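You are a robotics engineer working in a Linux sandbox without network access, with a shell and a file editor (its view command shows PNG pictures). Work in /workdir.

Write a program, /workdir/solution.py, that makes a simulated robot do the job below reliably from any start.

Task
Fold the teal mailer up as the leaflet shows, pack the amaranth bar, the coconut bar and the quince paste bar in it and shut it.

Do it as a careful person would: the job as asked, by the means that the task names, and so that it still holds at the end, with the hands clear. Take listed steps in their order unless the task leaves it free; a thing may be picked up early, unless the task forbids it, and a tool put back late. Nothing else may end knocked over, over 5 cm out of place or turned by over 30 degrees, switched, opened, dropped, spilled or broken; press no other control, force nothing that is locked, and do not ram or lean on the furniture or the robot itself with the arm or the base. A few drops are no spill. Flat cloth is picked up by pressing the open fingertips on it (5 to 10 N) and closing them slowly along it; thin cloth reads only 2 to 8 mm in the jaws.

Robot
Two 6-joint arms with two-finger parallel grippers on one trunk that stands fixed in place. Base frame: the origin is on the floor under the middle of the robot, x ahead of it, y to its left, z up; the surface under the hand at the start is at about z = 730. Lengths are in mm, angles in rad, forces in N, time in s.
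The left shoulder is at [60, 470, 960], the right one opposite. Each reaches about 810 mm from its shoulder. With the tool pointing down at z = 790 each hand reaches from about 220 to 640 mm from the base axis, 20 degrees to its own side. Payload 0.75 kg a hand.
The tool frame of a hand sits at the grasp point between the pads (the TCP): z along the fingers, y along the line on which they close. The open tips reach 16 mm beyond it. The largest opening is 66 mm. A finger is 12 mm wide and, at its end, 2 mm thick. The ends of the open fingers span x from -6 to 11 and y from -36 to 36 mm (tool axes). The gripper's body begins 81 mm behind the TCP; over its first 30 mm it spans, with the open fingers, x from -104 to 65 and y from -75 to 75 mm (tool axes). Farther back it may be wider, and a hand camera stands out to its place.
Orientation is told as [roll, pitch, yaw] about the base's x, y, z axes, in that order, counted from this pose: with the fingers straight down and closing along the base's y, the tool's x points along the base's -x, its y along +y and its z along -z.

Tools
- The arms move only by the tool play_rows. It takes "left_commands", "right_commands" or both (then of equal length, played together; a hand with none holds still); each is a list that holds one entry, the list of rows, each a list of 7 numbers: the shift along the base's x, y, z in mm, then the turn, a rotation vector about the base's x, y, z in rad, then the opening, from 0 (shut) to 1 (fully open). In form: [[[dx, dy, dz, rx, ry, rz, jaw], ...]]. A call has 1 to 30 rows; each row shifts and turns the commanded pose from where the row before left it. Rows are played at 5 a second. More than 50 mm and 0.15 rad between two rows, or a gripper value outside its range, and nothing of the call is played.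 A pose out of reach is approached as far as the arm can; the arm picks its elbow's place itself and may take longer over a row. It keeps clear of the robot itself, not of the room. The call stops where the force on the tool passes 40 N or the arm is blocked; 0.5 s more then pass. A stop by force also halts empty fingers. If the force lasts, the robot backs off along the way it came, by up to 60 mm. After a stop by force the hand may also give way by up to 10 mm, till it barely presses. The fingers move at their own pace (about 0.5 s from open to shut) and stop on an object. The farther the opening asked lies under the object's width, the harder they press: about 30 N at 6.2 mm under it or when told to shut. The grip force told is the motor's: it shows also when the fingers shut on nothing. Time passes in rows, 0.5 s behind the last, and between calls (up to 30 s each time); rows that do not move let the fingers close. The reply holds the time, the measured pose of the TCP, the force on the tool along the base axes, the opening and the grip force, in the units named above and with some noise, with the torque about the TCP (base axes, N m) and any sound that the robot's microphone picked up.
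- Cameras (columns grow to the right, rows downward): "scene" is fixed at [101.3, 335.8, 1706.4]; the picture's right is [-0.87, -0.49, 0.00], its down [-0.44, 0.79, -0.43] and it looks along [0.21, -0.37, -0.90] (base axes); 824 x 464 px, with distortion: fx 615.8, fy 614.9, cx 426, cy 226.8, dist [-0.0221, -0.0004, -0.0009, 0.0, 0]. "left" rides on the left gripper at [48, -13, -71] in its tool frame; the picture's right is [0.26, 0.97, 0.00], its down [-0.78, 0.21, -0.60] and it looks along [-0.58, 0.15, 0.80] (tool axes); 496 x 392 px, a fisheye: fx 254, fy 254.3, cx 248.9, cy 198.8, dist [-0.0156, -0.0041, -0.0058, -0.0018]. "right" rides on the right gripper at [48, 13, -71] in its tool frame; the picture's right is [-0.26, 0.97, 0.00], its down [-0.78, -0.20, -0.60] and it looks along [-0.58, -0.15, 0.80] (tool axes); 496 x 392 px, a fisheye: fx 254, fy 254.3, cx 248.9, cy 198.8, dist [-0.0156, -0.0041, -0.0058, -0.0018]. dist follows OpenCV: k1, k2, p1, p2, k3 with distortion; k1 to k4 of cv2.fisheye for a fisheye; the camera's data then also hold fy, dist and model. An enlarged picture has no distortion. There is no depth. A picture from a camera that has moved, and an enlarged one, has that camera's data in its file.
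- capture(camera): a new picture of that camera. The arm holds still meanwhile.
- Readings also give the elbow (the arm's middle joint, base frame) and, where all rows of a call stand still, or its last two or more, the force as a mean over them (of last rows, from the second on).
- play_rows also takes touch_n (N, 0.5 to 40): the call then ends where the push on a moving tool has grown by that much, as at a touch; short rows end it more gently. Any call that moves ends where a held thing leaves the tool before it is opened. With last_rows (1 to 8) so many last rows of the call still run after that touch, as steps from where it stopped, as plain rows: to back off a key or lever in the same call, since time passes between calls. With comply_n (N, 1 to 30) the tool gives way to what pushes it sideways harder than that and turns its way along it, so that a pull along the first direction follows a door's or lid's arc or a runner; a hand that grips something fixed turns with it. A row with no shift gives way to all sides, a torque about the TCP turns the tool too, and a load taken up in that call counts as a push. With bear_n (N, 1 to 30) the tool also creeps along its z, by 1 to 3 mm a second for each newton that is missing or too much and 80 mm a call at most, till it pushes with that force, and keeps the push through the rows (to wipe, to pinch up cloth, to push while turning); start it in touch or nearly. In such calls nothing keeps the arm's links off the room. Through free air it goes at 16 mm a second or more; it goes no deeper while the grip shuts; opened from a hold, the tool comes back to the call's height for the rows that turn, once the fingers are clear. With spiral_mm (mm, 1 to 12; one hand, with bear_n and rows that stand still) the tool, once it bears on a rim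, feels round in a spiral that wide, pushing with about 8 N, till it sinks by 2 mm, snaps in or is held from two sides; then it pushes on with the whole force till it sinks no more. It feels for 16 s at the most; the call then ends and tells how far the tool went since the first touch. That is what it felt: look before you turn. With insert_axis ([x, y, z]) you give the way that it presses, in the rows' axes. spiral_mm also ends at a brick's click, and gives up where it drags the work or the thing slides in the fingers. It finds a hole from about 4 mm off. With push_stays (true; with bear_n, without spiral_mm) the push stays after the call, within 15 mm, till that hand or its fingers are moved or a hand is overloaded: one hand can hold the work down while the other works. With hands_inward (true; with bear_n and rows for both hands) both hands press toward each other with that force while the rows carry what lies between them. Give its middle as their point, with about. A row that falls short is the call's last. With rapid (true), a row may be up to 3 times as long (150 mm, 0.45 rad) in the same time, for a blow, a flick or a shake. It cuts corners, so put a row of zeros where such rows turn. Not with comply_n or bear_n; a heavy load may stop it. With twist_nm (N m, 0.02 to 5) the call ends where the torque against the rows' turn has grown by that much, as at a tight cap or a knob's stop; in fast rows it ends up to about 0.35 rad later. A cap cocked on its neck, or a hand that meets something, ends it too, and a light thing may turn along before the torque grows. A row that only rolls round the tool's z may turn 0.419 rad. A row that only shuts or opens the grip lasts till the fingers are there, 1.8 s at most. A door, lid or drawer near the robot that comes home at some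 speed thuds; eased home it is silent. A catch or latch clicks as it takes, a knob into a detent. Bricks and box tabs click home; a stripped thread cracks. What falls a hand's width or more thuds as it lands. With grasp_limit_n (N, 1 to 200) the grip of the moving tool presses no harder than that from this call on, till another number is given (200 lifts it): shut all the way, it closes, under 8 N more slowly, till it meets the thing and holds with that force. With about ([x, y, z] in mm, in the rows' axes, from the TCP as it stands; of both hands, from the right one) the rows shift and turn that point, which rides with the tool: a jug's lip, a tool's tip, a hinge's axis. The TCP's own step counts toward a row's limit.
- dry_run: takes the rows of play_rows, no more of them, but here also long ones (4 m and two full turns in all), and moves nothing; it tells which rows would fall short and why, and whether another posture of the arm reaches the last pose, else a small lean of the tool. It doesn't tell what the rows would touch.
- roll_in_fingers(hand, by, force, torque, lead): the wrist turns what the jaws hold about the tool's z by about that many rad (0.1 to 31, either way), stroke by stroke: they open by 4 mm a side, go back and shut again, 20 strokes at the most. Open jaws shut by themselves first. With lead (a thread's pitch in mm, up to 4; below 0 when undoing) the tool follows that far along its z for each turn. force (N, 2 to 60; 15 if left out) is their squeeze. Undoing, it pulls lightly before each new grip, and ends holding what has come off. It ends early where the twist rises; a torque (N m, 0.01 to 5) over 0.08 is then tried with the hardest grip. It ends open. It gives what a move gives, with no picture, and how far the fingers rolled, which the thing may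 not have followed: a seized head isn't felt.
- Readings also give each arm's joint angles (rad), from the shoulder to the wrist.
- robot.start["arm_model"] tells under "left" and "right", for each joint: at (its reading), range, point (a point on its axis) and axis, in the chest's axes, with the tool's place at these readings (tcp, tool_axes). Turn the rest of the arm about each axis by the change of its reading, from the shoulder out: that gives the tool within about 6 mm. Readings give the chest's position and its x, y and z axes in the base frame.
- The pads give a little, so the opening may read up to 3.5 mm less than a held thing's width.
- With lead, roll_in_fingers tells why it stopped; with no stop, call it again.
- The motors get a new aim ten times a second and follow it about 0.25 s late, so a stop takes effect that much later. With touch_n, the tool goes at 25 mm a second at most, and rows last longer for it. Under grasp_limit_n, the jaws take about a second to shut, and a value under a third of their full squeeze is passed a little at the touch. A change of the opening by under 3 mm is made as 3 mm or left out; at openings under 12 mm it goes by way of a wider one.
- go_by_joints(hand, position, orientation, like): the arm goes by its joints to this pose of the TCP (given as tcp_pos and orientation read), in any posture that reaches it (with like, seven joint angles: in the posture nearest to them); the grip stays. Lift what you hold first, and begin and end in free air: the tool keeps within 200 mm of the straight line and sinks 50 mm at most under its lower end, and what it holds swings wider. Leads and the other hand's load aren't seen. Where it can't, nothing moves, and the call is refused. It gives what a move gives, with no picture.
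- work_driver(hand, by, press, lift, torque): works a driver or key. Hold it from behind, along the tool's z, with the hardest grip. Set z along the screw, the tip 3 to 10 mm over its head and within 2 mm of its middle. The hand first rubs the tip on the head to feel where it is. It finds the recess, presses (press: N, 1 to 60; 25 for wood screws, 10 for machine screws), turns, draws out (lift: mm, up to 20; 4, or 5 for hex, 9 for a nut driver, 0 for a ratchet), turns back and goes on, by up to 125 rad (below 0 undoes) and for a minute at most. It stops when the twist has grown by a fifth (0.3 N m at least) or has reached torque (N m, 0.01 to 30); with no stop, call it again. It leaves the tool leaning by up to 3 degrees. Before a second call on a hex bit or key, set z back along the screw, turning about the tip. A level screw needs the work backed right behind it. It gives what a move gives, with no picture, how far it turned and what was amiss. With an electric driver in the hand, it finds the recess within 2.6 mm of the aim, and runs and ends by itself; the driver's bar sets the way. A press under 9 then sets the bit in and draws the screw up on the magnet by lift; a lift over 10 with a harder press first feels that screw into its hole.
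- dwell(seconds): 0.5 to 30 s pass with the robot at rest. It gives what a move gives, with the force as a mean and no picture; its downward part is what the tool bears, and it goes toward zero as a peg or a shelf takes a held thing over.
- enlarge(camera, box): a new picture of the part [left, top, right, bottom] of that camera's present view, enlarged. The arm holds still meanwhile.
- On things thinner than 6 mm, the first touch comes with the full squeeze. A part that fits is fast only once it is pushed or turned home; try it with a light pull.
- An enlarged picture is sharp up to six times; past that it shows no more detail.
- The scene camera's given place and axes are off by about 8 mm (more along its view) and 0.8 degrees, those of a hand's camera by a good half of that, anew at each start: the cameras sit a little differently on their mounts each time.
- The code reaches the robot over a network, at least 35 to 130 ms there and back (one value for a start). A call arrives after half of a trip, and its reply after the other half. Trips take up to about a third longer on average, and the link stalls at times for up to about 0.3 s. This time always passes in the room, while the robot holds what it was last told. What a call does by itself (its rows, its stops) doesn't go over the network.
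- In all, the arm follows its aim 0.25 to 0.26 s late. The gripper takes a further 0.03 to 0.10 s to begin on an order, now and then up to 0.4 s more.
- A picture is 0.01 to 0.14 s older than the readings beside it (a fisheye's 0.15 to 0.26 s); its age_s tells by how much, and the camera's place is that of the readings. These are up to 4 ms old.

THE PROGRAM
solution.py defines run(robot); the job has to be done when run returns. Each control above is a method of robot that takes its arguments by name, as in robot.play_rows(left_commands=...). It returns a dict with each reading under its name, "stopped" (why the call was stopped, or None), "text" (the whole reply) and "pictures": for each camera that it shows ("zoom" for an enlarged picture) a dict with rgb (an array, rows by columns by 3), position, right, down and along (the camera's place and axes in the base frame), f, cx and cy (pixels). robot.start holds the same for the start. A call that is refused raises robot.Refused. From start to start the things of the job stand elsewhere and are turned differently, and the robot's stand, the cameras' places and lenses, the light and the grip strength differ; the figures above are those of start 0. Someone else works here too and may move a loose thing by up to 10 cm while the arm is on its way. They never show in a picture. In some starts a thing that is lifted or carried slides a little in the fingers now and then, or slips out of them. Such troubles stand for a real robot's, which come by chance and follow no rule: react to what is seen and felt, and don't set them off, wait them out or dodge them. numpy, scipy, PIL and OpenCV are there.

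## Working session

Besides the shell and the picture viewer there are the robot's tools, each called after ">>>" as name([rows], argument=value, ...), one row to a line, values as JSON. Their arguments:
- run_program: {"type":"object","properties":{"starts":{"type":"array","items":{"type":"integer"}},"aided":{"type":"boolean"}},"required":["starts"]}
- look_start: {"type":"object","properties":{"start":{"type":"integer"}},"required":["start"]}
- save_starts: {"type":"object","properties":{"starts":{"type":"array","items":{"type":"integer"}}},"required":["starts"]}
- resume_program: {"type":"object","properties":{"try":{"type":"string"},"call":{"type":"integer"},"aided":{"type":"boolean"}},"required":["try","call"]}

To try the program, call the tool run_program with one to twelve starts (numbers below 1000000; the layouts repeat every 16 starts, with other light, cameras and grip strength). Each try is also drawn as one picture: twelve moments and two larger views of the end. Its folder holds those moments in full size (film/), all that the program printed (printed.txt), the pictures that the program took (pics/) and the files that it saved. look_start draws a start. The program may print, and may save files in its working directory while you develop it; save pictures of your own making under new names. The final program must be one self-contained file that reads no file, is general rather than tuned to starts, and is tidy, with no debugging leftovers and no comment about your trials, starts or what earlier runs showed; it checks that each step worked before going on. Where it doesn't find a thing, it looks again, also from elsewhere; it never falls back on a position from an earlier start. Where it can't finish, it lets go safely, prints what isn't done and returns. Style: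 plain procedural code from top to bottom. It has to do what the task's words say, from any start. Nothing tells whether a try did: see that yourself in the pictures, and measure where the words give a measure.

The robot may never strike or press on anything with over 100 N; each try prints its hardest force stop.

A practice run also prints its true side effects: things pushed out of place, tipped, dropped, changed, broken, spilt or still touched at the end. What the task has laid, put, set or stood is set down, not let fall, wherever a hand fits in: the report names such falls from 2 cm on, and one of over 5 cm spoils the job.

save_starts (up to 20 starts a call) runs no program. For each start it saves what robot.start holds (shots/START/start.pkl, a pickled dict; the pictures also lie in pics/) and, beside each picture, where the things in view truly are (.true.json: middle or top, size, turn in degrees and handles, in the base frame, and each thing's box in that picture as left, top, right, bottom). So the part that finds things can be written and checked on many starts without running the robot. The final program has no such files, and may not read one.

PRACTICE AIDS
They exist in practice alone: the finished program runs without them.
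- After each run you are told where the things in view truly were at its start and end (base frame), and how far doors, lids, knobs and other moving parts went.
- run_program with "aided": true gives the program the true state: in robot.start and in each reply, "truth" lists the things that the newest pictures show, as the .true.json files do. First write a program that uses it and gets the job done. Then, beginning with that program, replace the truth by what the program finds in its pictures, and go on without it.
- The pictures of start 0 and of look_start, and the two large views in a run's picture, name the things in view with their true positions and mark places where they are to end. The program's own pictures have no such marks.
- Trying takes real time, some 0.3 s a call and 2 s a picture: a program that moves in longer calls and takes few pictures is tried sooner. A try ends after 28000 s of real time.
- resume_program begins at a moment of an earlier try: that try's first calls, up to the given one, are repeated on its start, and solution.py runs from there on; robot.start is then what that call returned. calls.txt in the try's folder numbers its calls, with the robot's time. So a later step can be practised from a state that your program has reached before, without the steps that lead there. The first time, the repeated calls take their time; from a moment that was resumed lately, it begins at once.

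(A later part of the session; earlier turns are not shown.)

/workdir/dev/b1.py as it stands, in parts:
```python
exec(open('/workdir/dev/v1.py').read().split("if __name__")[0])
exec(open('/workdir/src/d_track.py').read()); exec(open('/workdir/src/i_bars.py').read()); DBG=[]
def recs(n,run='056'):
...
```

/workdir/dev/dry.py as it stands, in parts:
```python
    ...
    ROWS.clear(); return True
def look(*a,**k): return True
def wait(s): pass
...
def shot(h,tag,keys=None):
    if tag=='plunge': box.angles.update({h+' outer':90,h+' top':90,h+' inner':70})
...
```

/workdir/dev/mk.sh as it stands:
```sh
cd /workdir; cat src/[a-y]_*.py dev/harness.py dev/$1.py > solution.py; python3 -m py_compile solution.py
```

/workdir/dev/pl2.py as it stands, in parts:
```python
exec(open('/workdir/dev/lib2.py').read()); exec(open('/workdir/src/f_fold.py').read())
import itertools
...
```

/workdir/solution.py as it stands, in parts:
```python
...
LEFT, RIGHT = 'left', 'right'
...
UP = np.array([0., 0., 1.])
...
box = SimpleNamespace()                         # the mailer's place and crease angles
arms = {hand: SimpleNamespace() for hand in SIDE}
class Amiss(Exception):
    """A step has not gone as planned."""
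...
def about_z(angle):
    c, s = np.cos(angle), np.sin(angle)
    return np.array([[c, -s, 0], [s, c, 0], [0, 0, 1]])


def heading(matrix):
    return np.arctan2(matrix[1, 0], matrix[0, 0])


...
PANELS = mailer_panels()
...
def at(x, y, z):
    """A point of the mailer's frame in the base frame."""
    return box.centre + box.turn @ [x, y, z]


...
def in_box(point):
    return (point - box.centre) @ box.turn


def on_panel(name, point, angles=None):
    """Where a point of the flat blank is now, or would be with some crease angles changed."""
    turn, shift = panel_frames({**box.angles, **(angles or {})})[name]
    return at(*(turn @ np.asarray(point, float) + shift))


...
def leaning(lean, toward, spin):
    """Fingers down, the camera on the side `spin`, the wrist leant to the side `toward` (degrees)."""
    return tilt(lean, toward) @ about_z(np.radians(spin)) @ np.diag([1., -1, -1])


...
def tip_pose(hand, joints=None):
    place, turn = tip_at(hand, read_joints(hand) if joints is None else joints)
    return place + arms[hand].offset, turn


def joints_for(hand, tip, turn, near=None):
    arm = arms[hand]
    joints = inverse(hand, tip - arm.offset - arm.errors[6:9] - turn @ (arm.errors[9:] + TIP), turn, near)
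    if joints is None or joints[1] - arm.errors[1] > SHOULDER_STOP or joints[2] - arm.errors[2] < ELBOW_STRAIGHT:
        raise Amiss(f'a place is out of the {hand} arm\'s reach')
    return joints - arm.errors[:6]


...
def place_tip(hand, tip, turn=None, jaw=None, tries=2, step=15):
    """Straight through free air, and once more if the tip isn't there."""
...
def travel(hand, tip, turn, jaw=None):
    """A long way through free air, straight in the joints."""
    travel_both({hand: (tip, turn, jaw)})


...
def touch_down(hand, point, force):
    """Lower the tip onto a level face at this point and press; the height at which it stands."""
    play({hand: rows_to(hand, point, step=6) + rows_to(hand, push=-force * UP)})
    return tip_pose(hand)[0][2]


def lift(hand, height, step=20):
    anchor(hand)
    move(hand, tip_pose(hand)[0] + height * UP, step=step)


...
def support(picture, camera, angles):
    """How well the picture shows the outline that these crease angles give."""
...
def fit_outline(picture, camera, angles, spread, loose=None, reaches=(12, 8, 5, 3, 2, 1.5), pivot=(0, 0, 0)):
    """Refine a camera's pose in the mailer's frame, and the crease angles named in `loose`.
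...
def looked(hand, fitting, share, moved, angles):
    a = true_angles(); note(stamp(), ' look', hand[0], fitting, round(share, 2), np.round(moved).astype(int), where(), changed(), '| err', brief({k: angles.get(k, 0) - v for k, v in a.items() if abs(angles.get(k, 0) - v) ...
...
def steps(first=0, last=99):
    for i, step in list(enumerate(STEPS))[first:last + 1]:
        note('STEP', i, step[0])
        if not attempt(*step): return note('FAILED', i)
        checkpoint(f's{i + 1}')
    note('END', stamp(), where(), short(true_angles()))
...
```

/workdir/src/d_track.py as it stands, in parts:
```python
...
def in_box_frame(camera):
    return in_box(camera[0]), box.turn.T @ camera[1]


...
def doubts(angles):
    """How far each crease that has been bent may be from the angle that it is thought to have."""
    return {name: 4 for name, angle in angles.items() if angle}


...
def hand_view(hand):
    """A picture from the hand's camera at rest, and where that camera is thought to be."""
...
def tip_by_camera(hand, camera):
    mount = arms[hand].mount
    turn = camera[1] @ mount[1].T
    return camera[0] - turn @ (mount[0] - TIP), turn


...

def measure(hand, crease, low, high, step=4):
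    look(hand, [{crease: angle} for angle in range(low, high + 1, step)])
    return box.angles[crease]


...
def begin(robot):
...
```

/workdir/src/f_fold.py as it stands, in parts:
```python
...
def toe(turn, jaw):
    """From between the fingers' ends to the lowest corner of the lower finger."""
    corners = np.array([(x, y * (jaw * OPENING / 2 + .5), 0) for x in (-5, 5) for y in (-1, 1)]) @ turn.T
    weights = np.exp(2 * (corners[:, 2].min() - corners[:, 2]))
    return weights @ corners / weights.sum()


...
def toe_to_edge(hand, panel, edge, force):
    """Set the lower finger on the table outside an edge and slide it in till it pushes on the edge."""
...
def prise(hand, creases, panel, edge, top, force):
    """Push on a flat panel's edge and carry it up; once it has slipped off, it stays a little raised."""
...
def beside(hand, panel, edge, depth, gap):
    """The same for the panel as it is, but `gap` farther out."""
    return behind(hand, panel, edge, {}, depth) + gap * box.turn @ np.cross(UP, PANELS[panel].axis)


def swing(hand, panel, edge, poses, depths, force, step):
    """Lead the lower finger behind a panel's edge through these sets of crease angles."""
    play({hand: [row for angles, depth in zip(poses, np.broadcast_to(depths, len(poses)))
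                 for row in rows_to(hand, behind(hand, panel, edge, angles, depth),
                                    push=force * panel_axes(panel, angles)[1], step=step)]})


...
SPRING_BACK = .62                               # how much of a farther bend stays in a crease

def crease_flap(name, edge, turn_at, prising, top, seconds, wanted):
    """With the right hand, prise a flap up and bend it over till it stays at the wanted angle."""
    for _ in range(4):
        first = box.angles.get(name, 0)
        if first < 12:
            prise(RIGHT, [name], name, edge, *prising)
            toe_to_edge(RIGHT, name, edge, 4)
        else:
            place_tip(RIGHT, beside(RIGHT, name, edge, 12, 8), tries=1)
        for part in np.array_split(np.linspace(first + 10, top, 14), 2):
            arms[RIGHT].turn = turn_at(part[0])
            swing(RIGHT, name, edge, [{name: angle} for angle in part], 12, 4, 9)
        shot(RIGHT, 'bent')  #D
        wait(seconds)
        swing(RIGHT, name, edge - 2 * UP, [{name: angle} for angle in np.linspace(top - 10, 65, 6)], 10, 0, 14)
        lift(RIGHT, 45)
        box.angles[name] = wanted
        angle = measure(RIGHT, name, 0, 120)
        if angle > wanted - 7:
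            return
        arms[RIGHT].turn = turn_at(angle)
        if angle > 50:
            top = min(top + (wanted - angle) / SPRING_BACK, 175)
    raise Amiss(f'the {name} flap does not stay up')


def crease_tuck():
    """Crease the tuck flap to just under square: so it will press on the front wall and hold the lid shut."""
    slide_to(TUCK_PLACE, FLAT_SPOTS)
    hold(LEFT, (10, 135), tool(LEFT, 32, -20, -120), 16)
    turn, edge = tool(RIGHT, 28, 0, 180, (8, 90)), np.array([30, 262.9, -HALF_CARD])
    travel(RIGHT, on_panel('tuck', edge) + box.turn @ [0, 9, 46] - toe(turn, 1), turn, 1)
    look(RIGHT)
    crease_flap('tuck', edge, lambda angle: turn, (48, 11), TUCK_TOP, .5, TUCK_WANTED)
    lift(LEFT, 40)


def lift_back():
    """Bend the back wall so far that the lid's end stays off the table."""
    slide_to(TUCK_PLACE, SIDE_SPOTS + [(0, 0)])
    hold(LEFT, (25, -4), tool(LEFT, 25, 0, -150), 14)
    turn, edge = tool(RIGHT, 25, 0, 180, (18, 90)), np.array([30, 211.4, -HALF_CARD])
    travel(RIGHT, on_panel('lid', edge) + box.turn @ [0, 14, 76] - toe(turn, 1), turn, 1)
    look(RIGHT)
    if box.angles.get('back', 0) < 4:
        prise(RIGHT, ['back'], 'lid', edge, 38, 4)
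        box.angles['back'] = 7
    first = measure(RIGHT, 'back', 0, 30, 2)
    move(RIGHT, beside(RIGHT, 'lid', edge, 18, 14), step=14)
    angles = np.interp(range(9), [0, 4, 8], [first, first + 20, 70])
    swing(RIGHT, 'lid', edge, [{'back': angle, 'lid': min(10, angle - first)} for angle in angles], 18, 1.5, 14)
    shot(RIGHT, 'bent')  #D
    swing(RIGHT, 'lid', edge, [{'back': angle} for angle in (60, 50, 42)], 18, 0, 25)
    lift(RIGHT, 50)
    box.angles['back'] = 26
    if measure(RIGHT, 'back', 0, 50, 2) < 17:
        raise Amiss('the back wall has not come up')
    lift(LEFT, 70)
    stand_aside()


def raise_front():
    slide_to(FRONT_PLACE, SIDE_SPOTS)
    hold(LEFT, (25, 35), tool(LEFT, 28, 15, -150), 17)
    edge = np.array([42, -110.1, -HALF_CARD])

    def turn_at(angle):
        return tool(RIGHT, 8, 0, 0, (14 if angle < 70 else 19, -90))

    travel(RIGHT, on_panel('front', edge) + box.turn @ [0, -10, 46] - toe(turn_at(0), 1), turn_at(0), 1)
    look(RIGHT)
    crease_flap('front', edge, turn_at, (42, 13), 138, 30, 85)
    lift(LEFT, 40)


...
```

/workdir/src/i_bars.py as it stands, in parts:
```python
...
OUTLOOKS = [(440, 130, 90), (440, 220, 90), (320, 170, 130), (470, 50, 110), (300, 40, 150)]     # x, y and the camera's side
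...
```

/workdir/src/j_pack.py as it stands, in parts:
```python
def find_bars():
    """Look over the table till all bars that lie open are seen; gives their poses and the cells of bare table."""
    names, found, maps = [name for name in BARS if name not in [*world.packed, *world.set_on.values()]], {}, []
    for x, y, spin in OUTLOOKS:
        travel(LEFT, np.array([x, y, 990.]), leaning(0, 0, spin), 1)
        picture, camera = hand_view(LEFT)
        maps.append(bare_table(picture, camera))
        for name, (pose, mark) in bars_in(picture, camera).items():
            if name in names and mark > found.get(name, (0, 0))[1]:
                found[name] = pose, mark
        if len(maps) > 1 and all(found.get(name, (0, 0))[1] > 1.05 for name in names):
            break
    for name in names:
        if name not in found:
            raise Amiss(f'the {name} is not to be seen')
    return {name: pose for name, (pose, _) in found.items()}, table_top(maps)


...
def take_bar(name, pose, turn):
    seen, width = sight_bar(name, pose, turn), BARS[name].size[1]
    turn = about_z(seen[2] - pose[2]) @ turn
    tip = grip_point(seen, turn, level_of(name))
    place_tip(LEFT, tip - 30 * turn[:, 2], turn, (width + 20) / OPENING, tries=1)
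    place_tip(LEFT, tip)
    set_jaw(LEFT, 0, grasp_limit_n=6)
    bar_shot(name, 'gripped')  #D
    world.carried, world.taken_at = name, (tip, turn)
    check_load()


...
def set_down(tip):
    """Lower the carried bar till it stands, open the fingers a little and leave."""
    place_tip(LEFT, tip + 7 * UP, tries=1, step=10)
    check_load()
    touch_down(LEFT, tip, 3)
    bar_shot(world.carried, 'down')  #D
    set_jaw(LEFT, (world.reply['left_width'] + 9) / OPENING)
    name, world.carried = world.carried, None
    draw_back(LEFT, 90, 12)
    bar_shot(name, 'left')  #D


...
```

```bash
cd /workdir; cat > dev/lg.sh <<'E'
# usage: lg.sh RUN [start] [grep pattern]
r=${1:-$(ls /workdir/runs | tail -1 | cut -c1-3)}
for d in $(ls -d /workdir/runs/${r}_start${2:-*}); do echo "## $(basename $d)"; grep -v "^CHECK" $d/log.txt | grep -E "${3:-.}" | sed 's/  */ /g; s/\[ /[/g; s/ | err $//' | cut -c1-200; done; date
E
sh dev/lg.sh
```

```text
## 057_start17
STEP 0 find the mailer
STEP 1 make room on the table
[24 t=39] saw qui [557. 106.] 143 1.35 true [559, 105, 738] -37 t0
[26 t=42] saw ama [414. 87.] 173 1.24 true [414, 87, 738] -7 t0
[31 t=49] ama gripped true [414, 86, 738] -8 t0 tip [416. 86. 734.] w 34.6 g 4.6 (412,-172,-144,t0) 
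[36 t=55] ama down true [553, 109, 751] -37 t0 tip [555. 108. 746.] w 34.7 g 4.7 (412,-172,-144,t0) 
[39 t=59] ama left true [553, 109, 754] -37 t0 tip [540. 117. 826.] w 43.6 g 0.2 (412,-172,-144,t0) 
[45 t=67] saw ama [554. 108.] 143 1.15 true [553, 109, 754] -37 t0
[47 t=70] saw coc [300. 120.] 12 1.16 true [298, 120, 738] 11 t0
[52 t=78] coc gripped true [300, 118, 738] 12 t0 tip [302. 120. 737.] w 31.5 g 6.5 (412,-172,-144,t0) 
[57 t=86] coc down true [553, 109, 768] -37 t0 tip [555. 108. 767.] w 31.7 g 7.2 (412,-172,-144,t0) 
[60 t=90] coc left true [553, 109, 770] -36 t0 tip [542. 118. 845.] w 40.7 g 0.1 (412,-172,-144,t0) 
[66 t=98] AMISS make room on the table | a place is out of the left arm's reach | at ['clear_work_zone', 'find_bars', 'travel']
[80 t=125] AMISS make room on the table | a place is out of the left arm's reach | at ['clear_work_zone', 'find_bars', 'travel']
[94 t=152] AMISS make room on the table | a place is out of the left arm's reach | at ['clear_work_zone', 'find_bars', 'travel']
[108 t=179] AMISS make room on the table | a place is out of the left arm's reach | at ['clear_work_zone', 'find_bars', 'travel']
HALTED
## 057_start26
STEP 0 find the mailer
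STEP 1 make room on the table
[24 t=38] saw qui [636. 77.] 106 1.3 true [631, 82, 738] 107 t0
[26 t=40] saw ama [555. 108.] 108 1.25 true [550, 112, 738] -71 t0
[31 t=47] ama gripped true [551, 112, 738] -71 t0 tip [557. 106. 737.] w 37.0 g 4.7 (424,-62,160,t0) 
[36 t=52] ama down true [629, 84, 752] -74 t1 tip [636. 77. 749.] w 37.0 g 5.2 (424,-62,160,t0) 
[39 t=56] ama left true [625, 83, 754] -73 t0 tip [604. 121. 813.] w 45.9 g 0.1 (424,-62,160,t0) 
[45 t=63] AMISS make room on the table | a place is out of the left arm's reach | at ['clear_work_zone', 'find_bars', 'travel']
[56 t=77] AMISS make room on the table | a place is out of the left arm's reach | at ['clear_work_zone', 'find_bars', 'travel']
[67 t=91] AMISS make room on the table | a place is out of the left arm's reach | at ['clear_work_zone', 'find_bars', 'travel']
[78 t=105] AMISS make room on the table | a place is out of the left arm's reach | at ['clear_work_zone', 'find_bars', 'travel']
HALTED
## 057_start31
STEP 0 find the mailer
STEP 1 make room on the table
STEP 2 crease the tuck flap
[32 t=53] dragged 1 1 est (279,-64,-97) (279,-65,-96,t0) 
[41 t=66] dragged 1 1 est (286,-64,-91) (286,-64,-90,t0) 
[43 t=69] look l 75 0.86 [1 0 1] (286,-64,-90,t0)
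[47 t=79] look r 140 0.97 [0 2 1] (285,-64,-90,t0)
[53 t=88] prising tuck=33 (278,-54,-95,t0) tip [38 212 36] miss [12 -2 -10] F [-1 17 1] w 66.0
[55 t=89] prised tuck=11 (278,-54,-95,t0) tip [26 231 46] miss [1 0 0] F [3 -6 0] w 65.7
[62 t=100] bent (278,-54,-95,t0) tip [28 141 29] miss [2 -6 -6] F [-2 5 -3] w 65.7
[66 t=104] look r 125 0.96 [-6 9 1] (278,-54,-95,t0)
[71 t=113] prising tuck=60 (278,-54,-95,t0) tip [35 199 31] miss [7 -14 -15] F [-4 10 -1] w 66.0
[73 t=115] prised tuck=28 (278,-54,-95,t0) tip [30 230 45] miss [2 -1 -1] F [3 -5 1] w 65.7
[80 t=124] bent tuck=138 (278,-54,-95,t0) tip [28 146 36] miss [0 -1 1] F [-5 5 0] w 66.0
[84 t=129] look r 115 0.93 [-2 1 1] (278,-54,-95,t0) tuck=74
[88 t=135] bent tuck=158 (278,-53,-95,t0) tip [30 140 24] miss [2 -1 -2] F [-2 3 4] w 66.0
[92 t=140] look r 99 0.91 [0 0 1] (278,-53,-95,t0) tuck=87
STEP 3 lift the lid off the table
[102 t=156] dragged 1 1 est (285,-56,-91) (285,-57,-90,t0) 
[104 t=159] look l 73 0.84 [0 0 0] (285,-57,-90,t0)
[108 t=167] look r 196 0.85 [1 1 1] (285,-57,-90,t0)
[114 t=176] prising back=28 lid=14 (283,-56,-91,t0) tip [30 145 106] miss [5 -2 -4] F [-3 9 0] w 66.0
[116 t=178] prised back=7 lid=0 (283,-56,-91,t0) tip [27 164 108] miss [1 0 0] F [3 -5 1] w 65.8
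[117 t=178] look r 165 0.91 [0 2 1] (283,-56,-91,t0)
[120 t=185] bent back=5 lid=-2 tuck=29 (283,-56,-91,t0) tip [27 54 147] miss [1 -2 -2] F [-3 5 -1] w 65.8
[123 t=188] look r 144 0.77 [0 0 1] (283,-56,-91,t0) tuck=46 | err tuck=40
[123 t=188] AMISS lift the lid off the table | the back wall has not come up | at ['lift_back']
[133 t=209] look l 68 0.84 [0 0 0] (283,-56,-91,t0) | err tuck=39
[137 t=217] look r 137 0.59 [2 0 1] (283,-56,-91,t0) | err tuck=37
[137 t=217] look r 139 0.6 [3 -1 2] (283,-56,-91,t0) | err tuck=36
[137 t=217] AMISS lift the lid off the table | the right camera does not see the mailer as it should lie | at ['lift_back', 'look']
[147 t=236] look l 67 0.84 [0 0 0] (283,-56,-91,t0) | err tuck=39
[151 t=243] look r 140 0.59 [1 0 1] (283,-56,-91,t0) | err tuck=37
[151 t=243] look r 140 0.6 [2 0 2] (283,-56,-91,t0) | err tuck=36
[151 t=243] AMISS lift the lid off the table | the right camera does not see the mailer as it should lie | at ['lift_back', 'look']
[161 t=262] look l 67 0.85 [0 0 0] (283,-56,-91,t0) | err tuck=38
[165 t=270] look r 137 0.58 [2 0 1] (282,-56,-91,t0) | err tuck=36
[165 t=270] look r 143 0.72 [2 -1 2] (282,-56,-91,t0) | err tuck=35
[166 t=270] look r 146 0.8 [-1 1 2] (282,-56,-91,t0) | err tuck=29
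[169 t=278] bent tuck=16 (282,-56,-91,t0) tip [25 55 147] miss [0 -1 -2] F [-5 4 -2] w 65.8
[172 t=282] look r 152 0.77 [-1 0 0] (282,-56,-91,t0) tuck=38 | err tuck=22
[172 t=282] AMISS lift the lid off the table | the back wall has not come up | at ['lift_back']
HALTED
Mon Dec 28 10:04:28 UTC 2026
```

```bash
cd /workdir; python3 - <<'E'
def sub(f,a,b,n=1):
    s=open(f).read(); assert a in s,(f,a); open(f,'w').write(s.replace(a,b,n))
f='src/i_bars.py'
s=open(f).read(); i=s.index('OUTLOOKS'); j=s.index('\n',i)
s=s[:i]+"OUTLOOKS = [(440, 130, 0, 90), (440, 220, 0, 90), (520, 150, 25, 130), (320, 170, 0, 130), (450, 30, 22, 120), (300, 40, 0, 150)]"+s[j:]; open(f,'w').write(s)
f='src/j_pack.py'
sub(f,"for x, y, spin in OUTLOOKS:\n        travel(LEFT, np.array([x, y, 990.]), leaning(0, 0, spin), 1)","for x, y, lean, side in OUTLOOKS:\n        travel(LEFT, np.array([x, y, 990. - lean]), leaning(lean, side, side), 1)")
sub(f,"[1] > 1.05 for","[1] > 1 for")
sub(f,"grasp_limit_n=6","grasp_limit_n=4")
sub(f,"touch_down(LEFT, tip, 3)","touch_down(LEFT, tip + UP, .5)")
f='src/f_fold.py'
s=open(f).read(); i=s.index('def crease_flap'); j=s.index('def crease_tuck')
s=s[:i]+'''def survey_edge(panel, edge, height, crease, low, high, step=4):
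    """Bring the right hand over a panel's edge, on its outside, and measure a crease from there."""
    place_tip(RIGHT, beside(RIGHT, panel, edge, 0, 12) + height * UP, tries=1, step=20)
    return measure(RIGHT, crease, low, high, step)


def crease_flap(name, edge, turn_at, prising, top, seconds, wanted):
    """With the right hand, prise a flap up and bend it over till it stays at the wanted angle."""
    travel(RIGHT, on_panel(name, edge) + 50 * UP - toe(turn_at(0), 1), turn_at(0), 1)
    angle = measure(RIGHT, name, 0, 120)
    for _ in range(4):
        if angle > wanted - 6:
            return
        if angle < 8:
            prise(RIGHT, [name], name, edge, *prising)
            angle = survey_edge(name, edge, 45, name, 0, 40, 2)
        arms[RIGHT].turn = turn_at(angle)
        if angle < 12:
            toe_to_edge(RIGHT, name, edge, 4)
        else:
            place_tip(RIGHT, beside(RIGHT, name, edge, 12, 8), tries=1)
        for part in np.array_split(np.linspace(angle + 8, top, 14), 2):
            arms[RIGHT].turn = turn_at(part[0])
            swing(RIGHT, name, edge, [{name: stop} for stop in part], 12, 4, 9)
        shot(RIGHT, 'bent')  #D
        wait(seconds)
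        swing(RIGHT, name, edge - 2 * UP, [{name: stop} for stop in np.linspace(top - 10, 65, 6)], 10, 0, 14)
        lift(RIGHT, 45)
        box.angles[name] = wanted
        angle = measure(RIGHT, name, 0, 120)
        if angle > 50:
            top = min(top + (wanted - angle) / SPRING_BACK, 175)
    if angle < wanted - 6:
        raise Amiss(f'the {name} flap does not stay up')


'''+s[j:]
s=s.replace('''    travel(RIGHT, on_panel('tuck', edge) + box.turn @ [0, 9, 46] - toe(turn, 1), turn, 1)
    look(RIGHT)
''','').replace("(48, 11)","(44, 8)")
s=s.replace('''    travel(RIGHT, on_panel('front', edge) + box.turn @ [0, -10, 46] - toe(turn_at(0), 1), turn_at(0), 1)
    look(RIGHT)
''','').replace("(42, 13)","(42, 12)")
s=s.replace("    first = measure(RIGHT, 'back', 0, 30, 2)\n","    first = survey_edge('lid', edge, 72, 'back', 0, 30, 2)\n")
open(f,'w').write(s)
f='src/d_track.py'
s=open(f).read(); i=s.index('def look('); j=s.index('def measure(')
s=s[:i]+'''def best_choice(picture, camera, angles, choices, lead=0):
    """The crease angles changed by the choice that the picture supports best, if it is better by `lead`."""
    return max([(support(picture, camera, angles) + lead, angles)]
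               + [(support(picture, camera, {**angles, **choice}), {**angles, **choice}) for choice in choices],
               key=lambda pair: pair[0])[1]


def look(hand, choices=()):
    """Measure with the hand's camera where the mailer lies beside its fingertips, and its crease angles.

    `choices` lists what some of these angles may be. If the outline fits badly, the mailer is
    sought in a wider range, and then every bent crease too."""
    arms[hand].offset = np.zeros(3)
    picture, camera = hand_view(hand)
    tip, fits = in_box(tip_pose(hand)[0]), []

    def fit(seen, angles):
        return fit_outline(picture, seen, angles, (4, 4, 2, .012, .012, .025), doubts(angles), pivot=tip)

    for wider, all_creases in ((False, False), (True, False), (True, True)):
        seen, angles = in_box_frame(camera), box.angles
        if wider:
            seen = fit_outline(picture, seen, angles, (15, 15, 2, .005, .005, .08), reaches=(26, 20, 14), pivot=tip)[0]
        if choices or all_creases:
            near, angles = fit(seen, angles)[:2]
            angles = best_choice(picture, near, angles, choices)
            for name in PANELS if all_creases else ():
                if angles.get(name):
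                    angles = best_choice(picture, near, angles, [{name: angle} for angle in range(-45, 131, 5)], 8)
        fits.append(fit(seen, angles))
        looked(hand, *fits[-1][2:], tip_by_camera(hand, fits[-1][0])[0] - tip, fits[-1][1])  #D
        if fits[-1][3] > .78:
            break
    seen, angles, fitting, share = max(fits, key=lambda fit: fit[2] * fit[3])
    if fitting < 30 or share < .6:
        raise Amiss(f'the {hand} camera does not see the mailer as it should lie')
    box.angles, box.turn = angles, about_z(heading(camera[1] @ seen[1].T))
    shift = tip_pose(hand)[0] - at(*tip_by_camera(hand, seen)[0])
    box.centre, arms[hand].offset = box.centre + shift * [1, 1, 0], -shift * UP


'''+s[j:]
open(f,'w').write(s)
E
cat > dev/g1.py <<'E'
TUCK_TOP, TUCK_WANTED, LID_BACK = 150, 82, -88
MAXAMISS = 2
def body(robot):
    begin(robot); steps()
E
sh dev/mk.sh g1; python3 - <<'E'
exec(open('/workdir/solution.py').read().split('# ---- dev harness')[0])
for a in arms.values(): a.errors,a.offset=np.zeros(12),np.zeros(3)
for x,y,l,s in OUTLOOKS: q=joints_for(LEFT,np.array([x,y,990.-l]),leaning(l,s,s)); print(q.round(2))
E
python3 dev/dry.py | cut -c1-200 | grep "^!!\|^[23] "
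```

```text
[ 0.73  0.58  0.9  -0.    1.67 -0.84]
[ 0.59  0.34  1.28 -0.    1.52 -0.98]
[ 0.56  0.43  1.29  0.15  1.01 -0.37]
[ 0.86  0.15  1.56 -0.    1.43 -0.02]
[ 0.81  0.57  1.04  0.09  1.16 -0.25]
[ 1.06  0.5   1.03 -0.    1.61  0.53]Traceback (most recent call last):
  File "/workdir/dev/dry.py", line 59, in <module>
    try: step(*a)
         ~~~~^^^^
  File "<string>", line 1092, in crease_tuck
  File "<string>", line 1060, in crease_flap
  File "<string>", line 808, in measure
KeyError: 'tuck'
```

```bash
cd /workdir; wc -l src/*.py dev/*.py; cat src/a_geom.py src/b_arm.py
```

```text
   167 src/a_geom.py
   241 src/b_arm.py
   237 src/c_see.py
   230 src/d_track.py
    91 src/e_drag.py
   191 src/f_fold.py
   187 src/g_sides.py
   107 src/h_lid.py
    88 src/i_bars.py
   222 src/j_pack.py
    73 src/k_main.py
     8 dev/b0.py
    19 dev/b1.py
    66 dev/base.py
    66 dev/dry.py
    15 dev/e1.py
    19 dev/e10.py
    14 dev/e2.py
    21 dev/e3.py
    10 dev/e4.py
    18 dev/e5.py
    15 dev/e6.py
    17 dev/e7.py
    24 dev/e8.py
    20 dev/e9.py
    42 dev/exp.py
     2 dev/f1.py
    67 dev/f10.py
    62 dev/f11.py
    28 dev/f12.py
    44 dev/f13.py
    15 dev/f14.py
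    20 dev/f15.py
    18 dev/f16.py
    26 dev/f17.py
    14 dev/f18.py
    34 dev/f2.py
    33 dev/f3.py
    38 dev/f4.py
    31 dev/f5.py
    45 dev/f6.py
    32 dev/f7.py
    19 dev/f8.py
    32 dev/f9.py
     4 dev/g1.py
    37 dev/hand.py
    76 dev/harness.py
    28 dev/kin.py
    13 dev/lay.py
     4 dev/lib.py
    15 dev/lib2.py
    77 dev/model.py
    13 dev/mont.py
   134 dev/mot.py
    47 dev/mot2.py
     7 dev/opt.py
    15 dev/p1.py
    12 dev/p10.py
    18 dev/p11.py
    23 dev/p2.py
    10 dev/p3.py
    16 dev/p4.py
    19 dev/p5.py
    13 dev/p6.py
    16 dev/p7.py
    13 dev/p8.py
    10 dev/p9.py
    36 dev/pk.py
    63 dev/pl.py
    49 dev/pl2.py
    21 dev/rect.py
    21 dev/rect2.py
    14 dev/t1.py
    14 dev/t10.py
    17 dev/t11.py
    17 dev/t2.py
    56 dev/t3.py
    14 dev/t4.py
    22 dev/t5.py
     5 dev/t6.py
    11 dev/t7.py
    29 dev/t8.py
    10 dev/t9.py
     9 dev/u1.py
    21 dev/u2.py
     6 dev/u3.py
    31 dev/u4.py
    39 dev/v1.py
    16 dev/w1.py
  3909 total
import time
from itertools import chain
from types import SimpleNamespace

import cv2
import numpy as np
from scipy.optimize import least_squares
from scipy.spatial.transform import Rotation

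LEFT, RIGHT = 'left', 'right'
SIDE = {LEFT: 1, RIGHT: -1}
OTHER = {LEFT: RIGHT, RIGHT: LEFT}
UP = np.array([0., 0., 1.])

world = SimpleNamespace()                       # robot, newest reply, scene camera, who holds what
box = SimpleNamespace()                         # the mailer's place and crease angles
arms = {hand: SimpleNamespace() for hand in SIDE}


class Amiss(Exception):
    """A step has not gone as planned."""


# ---------------------------------------------------------------- geometry

def unit(v):
    return np.asarray(v, float) / np.linalg.norm(v)


def turn_by(vector):
    return cv2.Rodrigues(np.asarray(vector, float))[0]


def turn_of(matrix):
    return Rotation.from_matrix(matrix).as_rotvec()


def about_y(angle):
    c, s = np.cos(angle), np.sin(angle)
    return np.array([[c, 0, s], [0, 1, 0], [-s, 0, c]])


def about_z(angle):
    c, s = np.cos(angle), np.sin(angle)
    return np.array([[c, -s, 0], [s, c, 0], [0, 0, 1]])


def heading(matrix):
    return np.arctan2(matrix[1, 0], matrix[0, 0])


def inside(polygon, points):
    a, b = polygon[None], np.roll(polygon, -1, 0)[None]
    x, y = points[:, :1], points[:, 1:2]
    cut = a[..., 0] + (b[..., 0] - a[..., 0]) * (y - a[..., 1]) / (b[..., 1] - a[..., 1] + 1e-9)
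    return (((a[..., 1] > y) != (b[..., 1] > y)) & (x < cut)).sum(1) % 2 == 1


# ---------------------------------------------------------------- the mailer
# The mailer's frame lies in the middle of its floor: x to the right wall, y to the lid, z up.

HALF_CARD = 1.5


def mailer_panels():
    """Each panel's parent, a point on its crease, the crease's direction and its flat outline."""
    def mirrored(half):
        return half + [(-x, y) for x, y in half[::-1]]

    table = {
        'floor': (None, (0, 0), (0, 0), mirrored([(83.3, -51.5), (83.3, 51.5)])),
        'front': ('floor', (0, -51.5), (-1, 0), mirrored(
            [(1, -99.2), (6, -100.8), (9.4, -104.4), (11.2, -110.1), (80.3, -110.1), (80.3, -51.5)])),
        'back': ('floor', (0, 51.5), (1, 0), mirrored([(80.3, 51.5), (80.3, 110.6)])),
        'lid': ('back', (0, 110.6), (1, 0), mirrored([(72.6, 110.6), (72.6, 210)])),
        'tuck': ('lid', (0, 210), (1, 0), mirrored(
            [(67.5, 210), (67.5, 241.4), (65.9, 249.3), (61, 256.6), (54.2, 261.2), (45.7, 262.9)]))}
    for hand, side in SIDE.items():
        for name, parent, crease, outline in (
                ('outer', 'floor', 83.3,
                 [(83.3, -51.6), (89, -53), (142.4, -53), (142.4, 53), (89, 53), (83.3, 51.6)]),
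                ('top', hand + ' outer', 142.4, [(142.4, -48.7), (149.2, -48.4), (149.2, 48.4), (142.4, 48.7)]),
                ('inner', hand + ' top', 149.2, [(149.2, -48.4), (205.6, -45.5), (205.6, 45.5), (149.2, 48.4)]),
                ('front ear', 'front', 79.9,
                 [(79.9, -108), (101.8, -106.8), (127, -92.4), (127, -59), (122.8, -54.7), (79.9, -54.7)]),
                ('back ear', 'back', 79.9,
                 [(79.9, 54.7), (122.8, 54.7), (127, 59), (127, 92.4), (101.8, 106.8), (79.9, 108)]),
                ('wing', 'lid', 72.1,
                 [(72.1, 113.4), (80, 114.4), (85.8, 116.7), (96.6, 123.6), (105.8, 132.6), (114, 143),
                  (121.9, 155.6), (121.9, 186), (72.1, 204.2)])):
            table[f'{hand} {name}'] = (parent, (-side * crease, 0), (0, side),
                                       [(-side * x, y) for x, y in outline][::-side])
    return {name: SimpleNamespace(parent=parent, pivot=np.array([*pivot, 0.]), axis=np.array([*axis, 0.]),
                                  outline=np.array(outline, float))
            for name, (parent, pivot, axis, outline) in table.items()}


PANELS = mailer_panels()


def panel_frames(angles):
    """Turn and shift that bring each panel from the flat blank to its folded place."""
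    frames = {None: (np.eye(3), np.zeros(3))}
    for name, panel in PANELS.items():
        fold = turn_by(panel.axis * np.radians(angles.get(name, 0)))
        turn, shift = frames[panel.parent]
        frames[name] = (turn @ fold, turn @ (panel.pivot - fold @ panel.pivot) + shift)
    del frames[None]
    return frames


def edge_samples():
    """Points along the rims of both faces of all panels: their panel's number, place and direction."""
    found = []
    for number, panel in enumerate(PANELS.values()):
        steps = np.roll(panel.outline, -1, 0) - panel.outline
        beyond = panel.outline + steps / 2 + [.8 * unit([y, -x]) for x, y in steps]
        panel.creased = np.any([inside(other.outline, beyond) for other in PANELS.values()], 0)
        for start, step in zip(panel.outline, steps):
            count = int(np.linalg.norm(step) / 4.5)
            found += [(number, *(start + step * (i + .5) / count), face, *unit(step), 0)
                      for i in range(count) for face in (-HALF_CARD, HALF_CARD)]
    found = np.array(found)
    return found[:, 0].astype(int), found[:, 1:4], found[:, 4:7]


EDGE_PANEL, EDGE_POINT, EDGE_ALONG = edge_samples()


def at(x, y, z):
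    """A point of the mailer's frame in the base frame."""
    return box.centre + box.turn @ [x, y, z]


def table_height():
    return box.centre[2] - HALF_CARD


def in_box(point):
    return (point - box.centre) @ box.turn


def on_panel(name, point, angles=None):
    """Where a point of the flat blank is now, or would be with some crease angles changed."""
    turn, shift = panel_frames({**box.angles, **(angles or {})})[name]
    return at(*(turn @ np.asarray(point, float) + shift))


def tilt(lean, toward):
    side = np.radians(toward)
    return turn_by(np.radians(lean) * np.array([-np.sin(side), np.cos(side), 0]))


def leaning(lean, toward, spin):
    """Fingers down, the camera on the side `spin`, the wrist leant to the side `toward` (degrees)."""
    return tilt(lean, toward) @ about_z(np.radians(spin)) @ np.diag([1., -1, -1])


def tool(hand, lean, toward, spin, second_lean=(0, 0)):
    """The same in the mailer's frame, and then leant to another side: told for the right hand, mirrored for the left."""
    turn = tilt(*second_lean) @ leaning(lean, toward, spin)
    return box.turn @ (turn if hand == RIGHT else np.diag([-1, 1, 1]) @ turn @ np.diag([1, -1, 1]))


def own(hand, x, y, z=0.):
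    """A point told for the right hand's half of the mailer, in this hand's half."""
    return np.array([-SIDE[hand] * x, y, z], float)

# ---------------------------------------------------------------- the arms

DOWN = np.diag([-1., 1., -1.])                  # the tool's axes at orientation zero
TIP = np.array([3.5, 0, 17.3])                  # between the fingers' ends, in the tool frame
OPENING = 66.
LINKS = np.array([(0, 0, 0), (60, 0, 300), (0, 0, 0), (0, 0, 300), (0, 0, 0), (0, 0, 200.)])
STIFFNESS = np.array([240, 265, 227, 60, 80, 20.])              # N m per rad
FRICTION = np.array([3.5, 17.3, 7.8, 4.6, 4.9, 5.8]) * 1e-3     # how far a moving joint trails for it
SHOULDER_STOP, ELBOW_STRAIGHT = 1.215, .3
ERROR_SPREAD = np.array([.02, .02, .02, .04, .04, .04, 4, 4, 3, 1.5, 1.5, 1.5])


def shoulder(hand):
    return np.array([60., 470 * SIDE[hand], 960])


def forward(hand, joints):
    place, turn = shoulder(hand), np.eye(3)
    for number, (angle, link) in enumerate(zip(joints, LINKS)):
        turn = turn @ (about_y(angle) if number in (1, 2, 4) else about_z(-SIDE[hand] * angle))
        place = place + turn @ link
    return place, turn


def inverse(hand, place, turn, near=None):
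    """The joint angles for a pose of the TCP, or None out of reach."""
    side, upper, bend = SIDE[hand], np.hypot(60, 300), np.arctan2(60, 300)
    wrist = place - 200 * turn[:, 2] - shoulder(hand)
    span = np.linalg.norm(wrist)
    if span > upper + 299.5:
        return None
    swing = np.arctan2(wrist[1], wrist[0])
    lift = (np.arctan2(np.hypot(*wrist[:2]), wrist[2]) - bend
            - np.arccos(np.clip((upper ** 2 + span ** 2 - 300 ** 2) / (2 * upper * span), -1, 1)))
    elbow = np.pi + bend - np.arccos(np.clip((upper ** 2 + 300 ** 2 - span ** 2) / (600 * upper), -1, 1))
    rest = (about_z(swing) @ about_y(lift + elbow)).T @ turn
    postures = [np.array([-side * swing, lift, elbow, -side * np.arctan2(g * rest[1, 2], g * rest[0, 2]),
                          g * np.arccos(np.clip(rest[2, 2], -1, 1)),
                          -side * np.arctan2(g * rest[2, 1], -g * rest[2, 0])]) for g in (1, -1)]
    return postures[0] if near is None else min(postures, key=lambda q: np.abs(q - near)[3:5].sum())


def take_in(reply):
    world.reply = reply
    world.clicks += 'heard: click' in reply['text']


def read_pose(hand):
    reply = world.reply
    return (np.array(reply[hand + '_tcp_pos'], float),
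            Rotation.from_euler('xyz', reply[hand + '_orientation']).as_matrix() @ DOWN)


def read_joints(hand):
    told = np.delete(np.array(world.reply[hand + '_joint angles'], float), 2)
    exact = inverse(hand, *read_pose(hand), told)
    return told if exact is None else exact


def tip_at(hand, joints, errors=None):
    """The fingertips' true pose at these readings, given the arm's measured errors."""
    errors = arms[hand].errors if errors is None else errors
    place, turn = forward(hand, joints + errors[:6])
    return place + errors[6:9] + turn @ (errors[9:] + TIP), turn


def tip_pose(hand, joints=None):
    place, turn = tip_at(hand, read_joints(hand) if joints is None else joints)
    return place + arms[hand].offset, turn


def joints_for(hand, tip, turn, near=None):
    arm = arms[hand]
    joints = inverse(hand, tip - arm.offset - arm.errors[6:9] - turn @ (arm.errors[9:] + TIP), turn, near)
    if joints is None or joints[1] - arm.errors[1] > SHOULDER_STOP or joints[2] - arm.errors[2] < ELBOW_STRAIGHT:
        raise Amiss(f'a place is out of the {hand} arm\'s reach')
    return joints - arm.errors[:6]


def giving(joints, work):
    """How far the soft joints give under the load whose work (N m) at a posture is `work`."""
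    return np.array([work(joints + nudge) - work(joints) for nudge in 1e-5 * np.eye(6)]) / 1e-5 / STIFFNESS


def leads(hand, joints):
    """How far the command has to be ahead of each joint, when it rises and when it falls."""
    def weight(q):
        place, turn = forward(hand, q)
        return 3.01 * np.cos(q[1]) - .6 * np.sin(q[1]) + .00525 * place[2] - .606 * turn[2, 2] - .019 * turn[2, 0]

    sag = giving(joints, weight)
    return sag + np.outer([1, -1], FRICTION + .22 * np.abs(sag)) + arms[hand].extra_leads


def trail(hand):
    """How far the commanded joints are ahead of the read ones."""
    joints = read_joints(hand)
    commanded = inverse(hand, *arms[hand].command, joints)
    return leads(hand, joints).mean(0) if commanded is None else commanded - joints


def anchor(hand):
    """Plan on from where the arm has really got to, without load."""
    arm = arms[hand]
    arm.joints = arm.aim = read_joints(hand)
    arm.travelled, arm.push = np.zeros(6), np.zeros(3)
    rising, falling = leads(hand, arm.joints)
    arm.slack = np.clip((trail(hand) - falling) / (rising - falling), 0, 1)


def row_to(hand, joints, jaw, push):
    """The rows to one posture: each joint's command is led by its friction, its sag and the push."""
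    arm = arms[hand]
    aim = joints + (giving(joints, lambda q: tip_at(hand, q)[0] @ push / 1000) if push.any() else 0)
    change = aim - arm.aim
    moves = np.abs(change) > .0012
    arm.slack = np.where(moves, change > 0, arm.slack)
    arm.travelled = np.where(moves, change + arm.travelled * (change * arm.travelled > 0), arm.travelled)
    rising, falling = leads(hand, joints)
    place, turn = forward(hand, aim + falling + arm.slack * (rising - falling))
    shift, twist = place - arm.command[0], turn_of(turn @ arm.command[1].T)
    count = int(max(np.linalg.norm(shift) / 48, np.linalg.norm(twist) / .145)) + 1
    arm.command, arm.aim = (place, turn), np.where(moves, aim, arm.aim)
    arm.joints, arm.jaw, arm.push = joints, jaw, push
    return [[*map(float, shift / count), *map(float, twist / count), float(jaw)]] * count


def rows_to(hand, tip=None, turn=None, jaw=None, push=None, step=10):
    """Rows straight from the planned pose to a new one; what isn't given is kept."""
    arm, rows = arms[hand], []
    (old_tip, old_turn), old_jaw, old_push = tip_pose(hand, arm.joints), arm.jaw, arm.push
    arm.turn = arm.turn if turn is None else turn
    shift = np.zeros(3) if tip is None else tip - old_tip
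    twist = turn_of(arm.turn @ old_turn.T)
    opening = 0 if jaw is None else jaw - old_jaw
    load = np.zeros(3) if push is None else push - old_push
    count = int(max(np.linalg.norm(shift) / step, 130 * np.linalg.norm(twist) / step, np.linalg.norm(load) / 4.1)) + 1
    for part in np.arange(1, count + 1) / count:
        joints = joints_for(hand, old_tip + shift * part, turn_by(twist * part) @ old_turn, arm.joints)
        rows += row_to(hand, joints, np.clip(old_jaw + opening * part, 0, 1), old_push + load * part)
    return rows


def command_outright(hand, joints):
    """Go to these joint angles; after it the commanded pose is known, whatever it was before."""
    arm = arms[hand]
    arm.command = forward(hand, joints)
    take_in(world.robot.go_by_joints(
        hand=hand, position=arm.command[0].tolist(), like=np.insert(joints, 2, 0).tolist(),
        orientation=Rotation.from_matrix(arm.command[1] @ DOWN).as_euler('xyz').tolist()))
    anchor(hand)


def resync(hand):
    """After a stop or another call that has changed the commanded pose by itself."""
    command_outright(hand, read_joints(hand) + leads(hand, read_joints(hand)).mean(0))


def play(rows, **options):
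    """Play the rows of one hand or both."""
    length = max(map(len, rows.values()))
    rows = {hand: part + [[0.] * 6 + part[-1][6:]] * (length - len(part)) for hand, part in rows.items()}
    for first in range(0, length, 30):
        take_in(world.robot.play_rows(
            **{hand + '_commands': [part[first:first + 30]] for hand, part in rows.items()}, **options))
        if world.reply['stopped'] or 'out of reach' in world.reply['text']:
            raise Amiss(f'a move was cut short ({world.reply["stopped"] or "out of reach"})')


def move(hand, *tips, **how):
    play({hand: [row for tip in tips or [None] for row in rows_to(hand, tip, **how)]})


def set_jaw(hand, jaw, **options):
    """Open or shut the fingers where they are."""
    arms[hand].jaw = jaw
    play({hand: [[0.] * 6 + [float(jaw)]] * 3}, **options)


def learn_leads(hand):
    """After a move through free air: how far each joint has trailed in the direction that it went."""
    arm, behind = arms[hand], trail(hand)
    rising = arm.travelled > 0
    miss = np.clip(behind - np.where(rising, *leads(hand, arm.joints)), -.012, .012) * (np.abs(arm.travelled) > .015)
    arm.extra_leads = arm.extra_leads + miss * np.where([rising, ~rising], .5, .1)
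    anchor(hand)


def place_tip(hand, tip, turn=None, jaw=None, tries=2, step=15):
    """Straight through free air, and once more if the tip isn't there."""
    for _ in range(tries):
        anchor(hand)
        move(hand, tip, turn=turn, jaw=jaw, step=step)
        learn_leads(hand)
        if np.linalg.norm(tip_pose(hand)[0] - tip) < 1:
            break


def rows_by_joints(hand, tip, turn, jaw):
    arm = arms[hand]
    anchor(hand)
    start, goal = arm.joints, joints_for(hand, tip, turn)
    count = int(max(np.linalg.norm(tip - tip_pose(hand)[0]) / 40, np.abs(goal - start).max() / .13)) + 1
    arm.turn = turn
    return [row for i in range(count)
            for row in row_to(hand, start + (goal - start) * (i + 1) / count, arm.jaw if jaw is None else jaw, arm.push)]


def travel(hand, tip, turn, jaw=None):
    """A long way through free air, straight in the joints."""
    travel_both({hand: (tip, turn, jaw)})


def travel_both(goals):
    play({hand: rows_by_joints(hand, *goal) for hand, goal in goals.items()})
    for hand in goals:
        learn_leads(hand)


def touch_down(hand, point, force):
    """Lower the tip onto a level face at this point and press; the height at which it stands."""
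    play({hand: rows_to(hand, point, step=6) + rows_to(hand, push=-force * UP)})
    return tip_pose(hand)[0][2]


def lift(hand, height, step=20):
    anchor(hand)
    move(hand, tip_pose(hand)[0] + height * UP, step=step)


def draw_back(hand, length, step=20):
    """Leave along the fingers' own line."""
    anchor(hand)
    tip, turn = tip_pose(hand)
    move(hand, tip - length * turn[:, 2], step=step)


def wait(seconds):
    take_in(world.robot.dwell(seconds=seconds))
```

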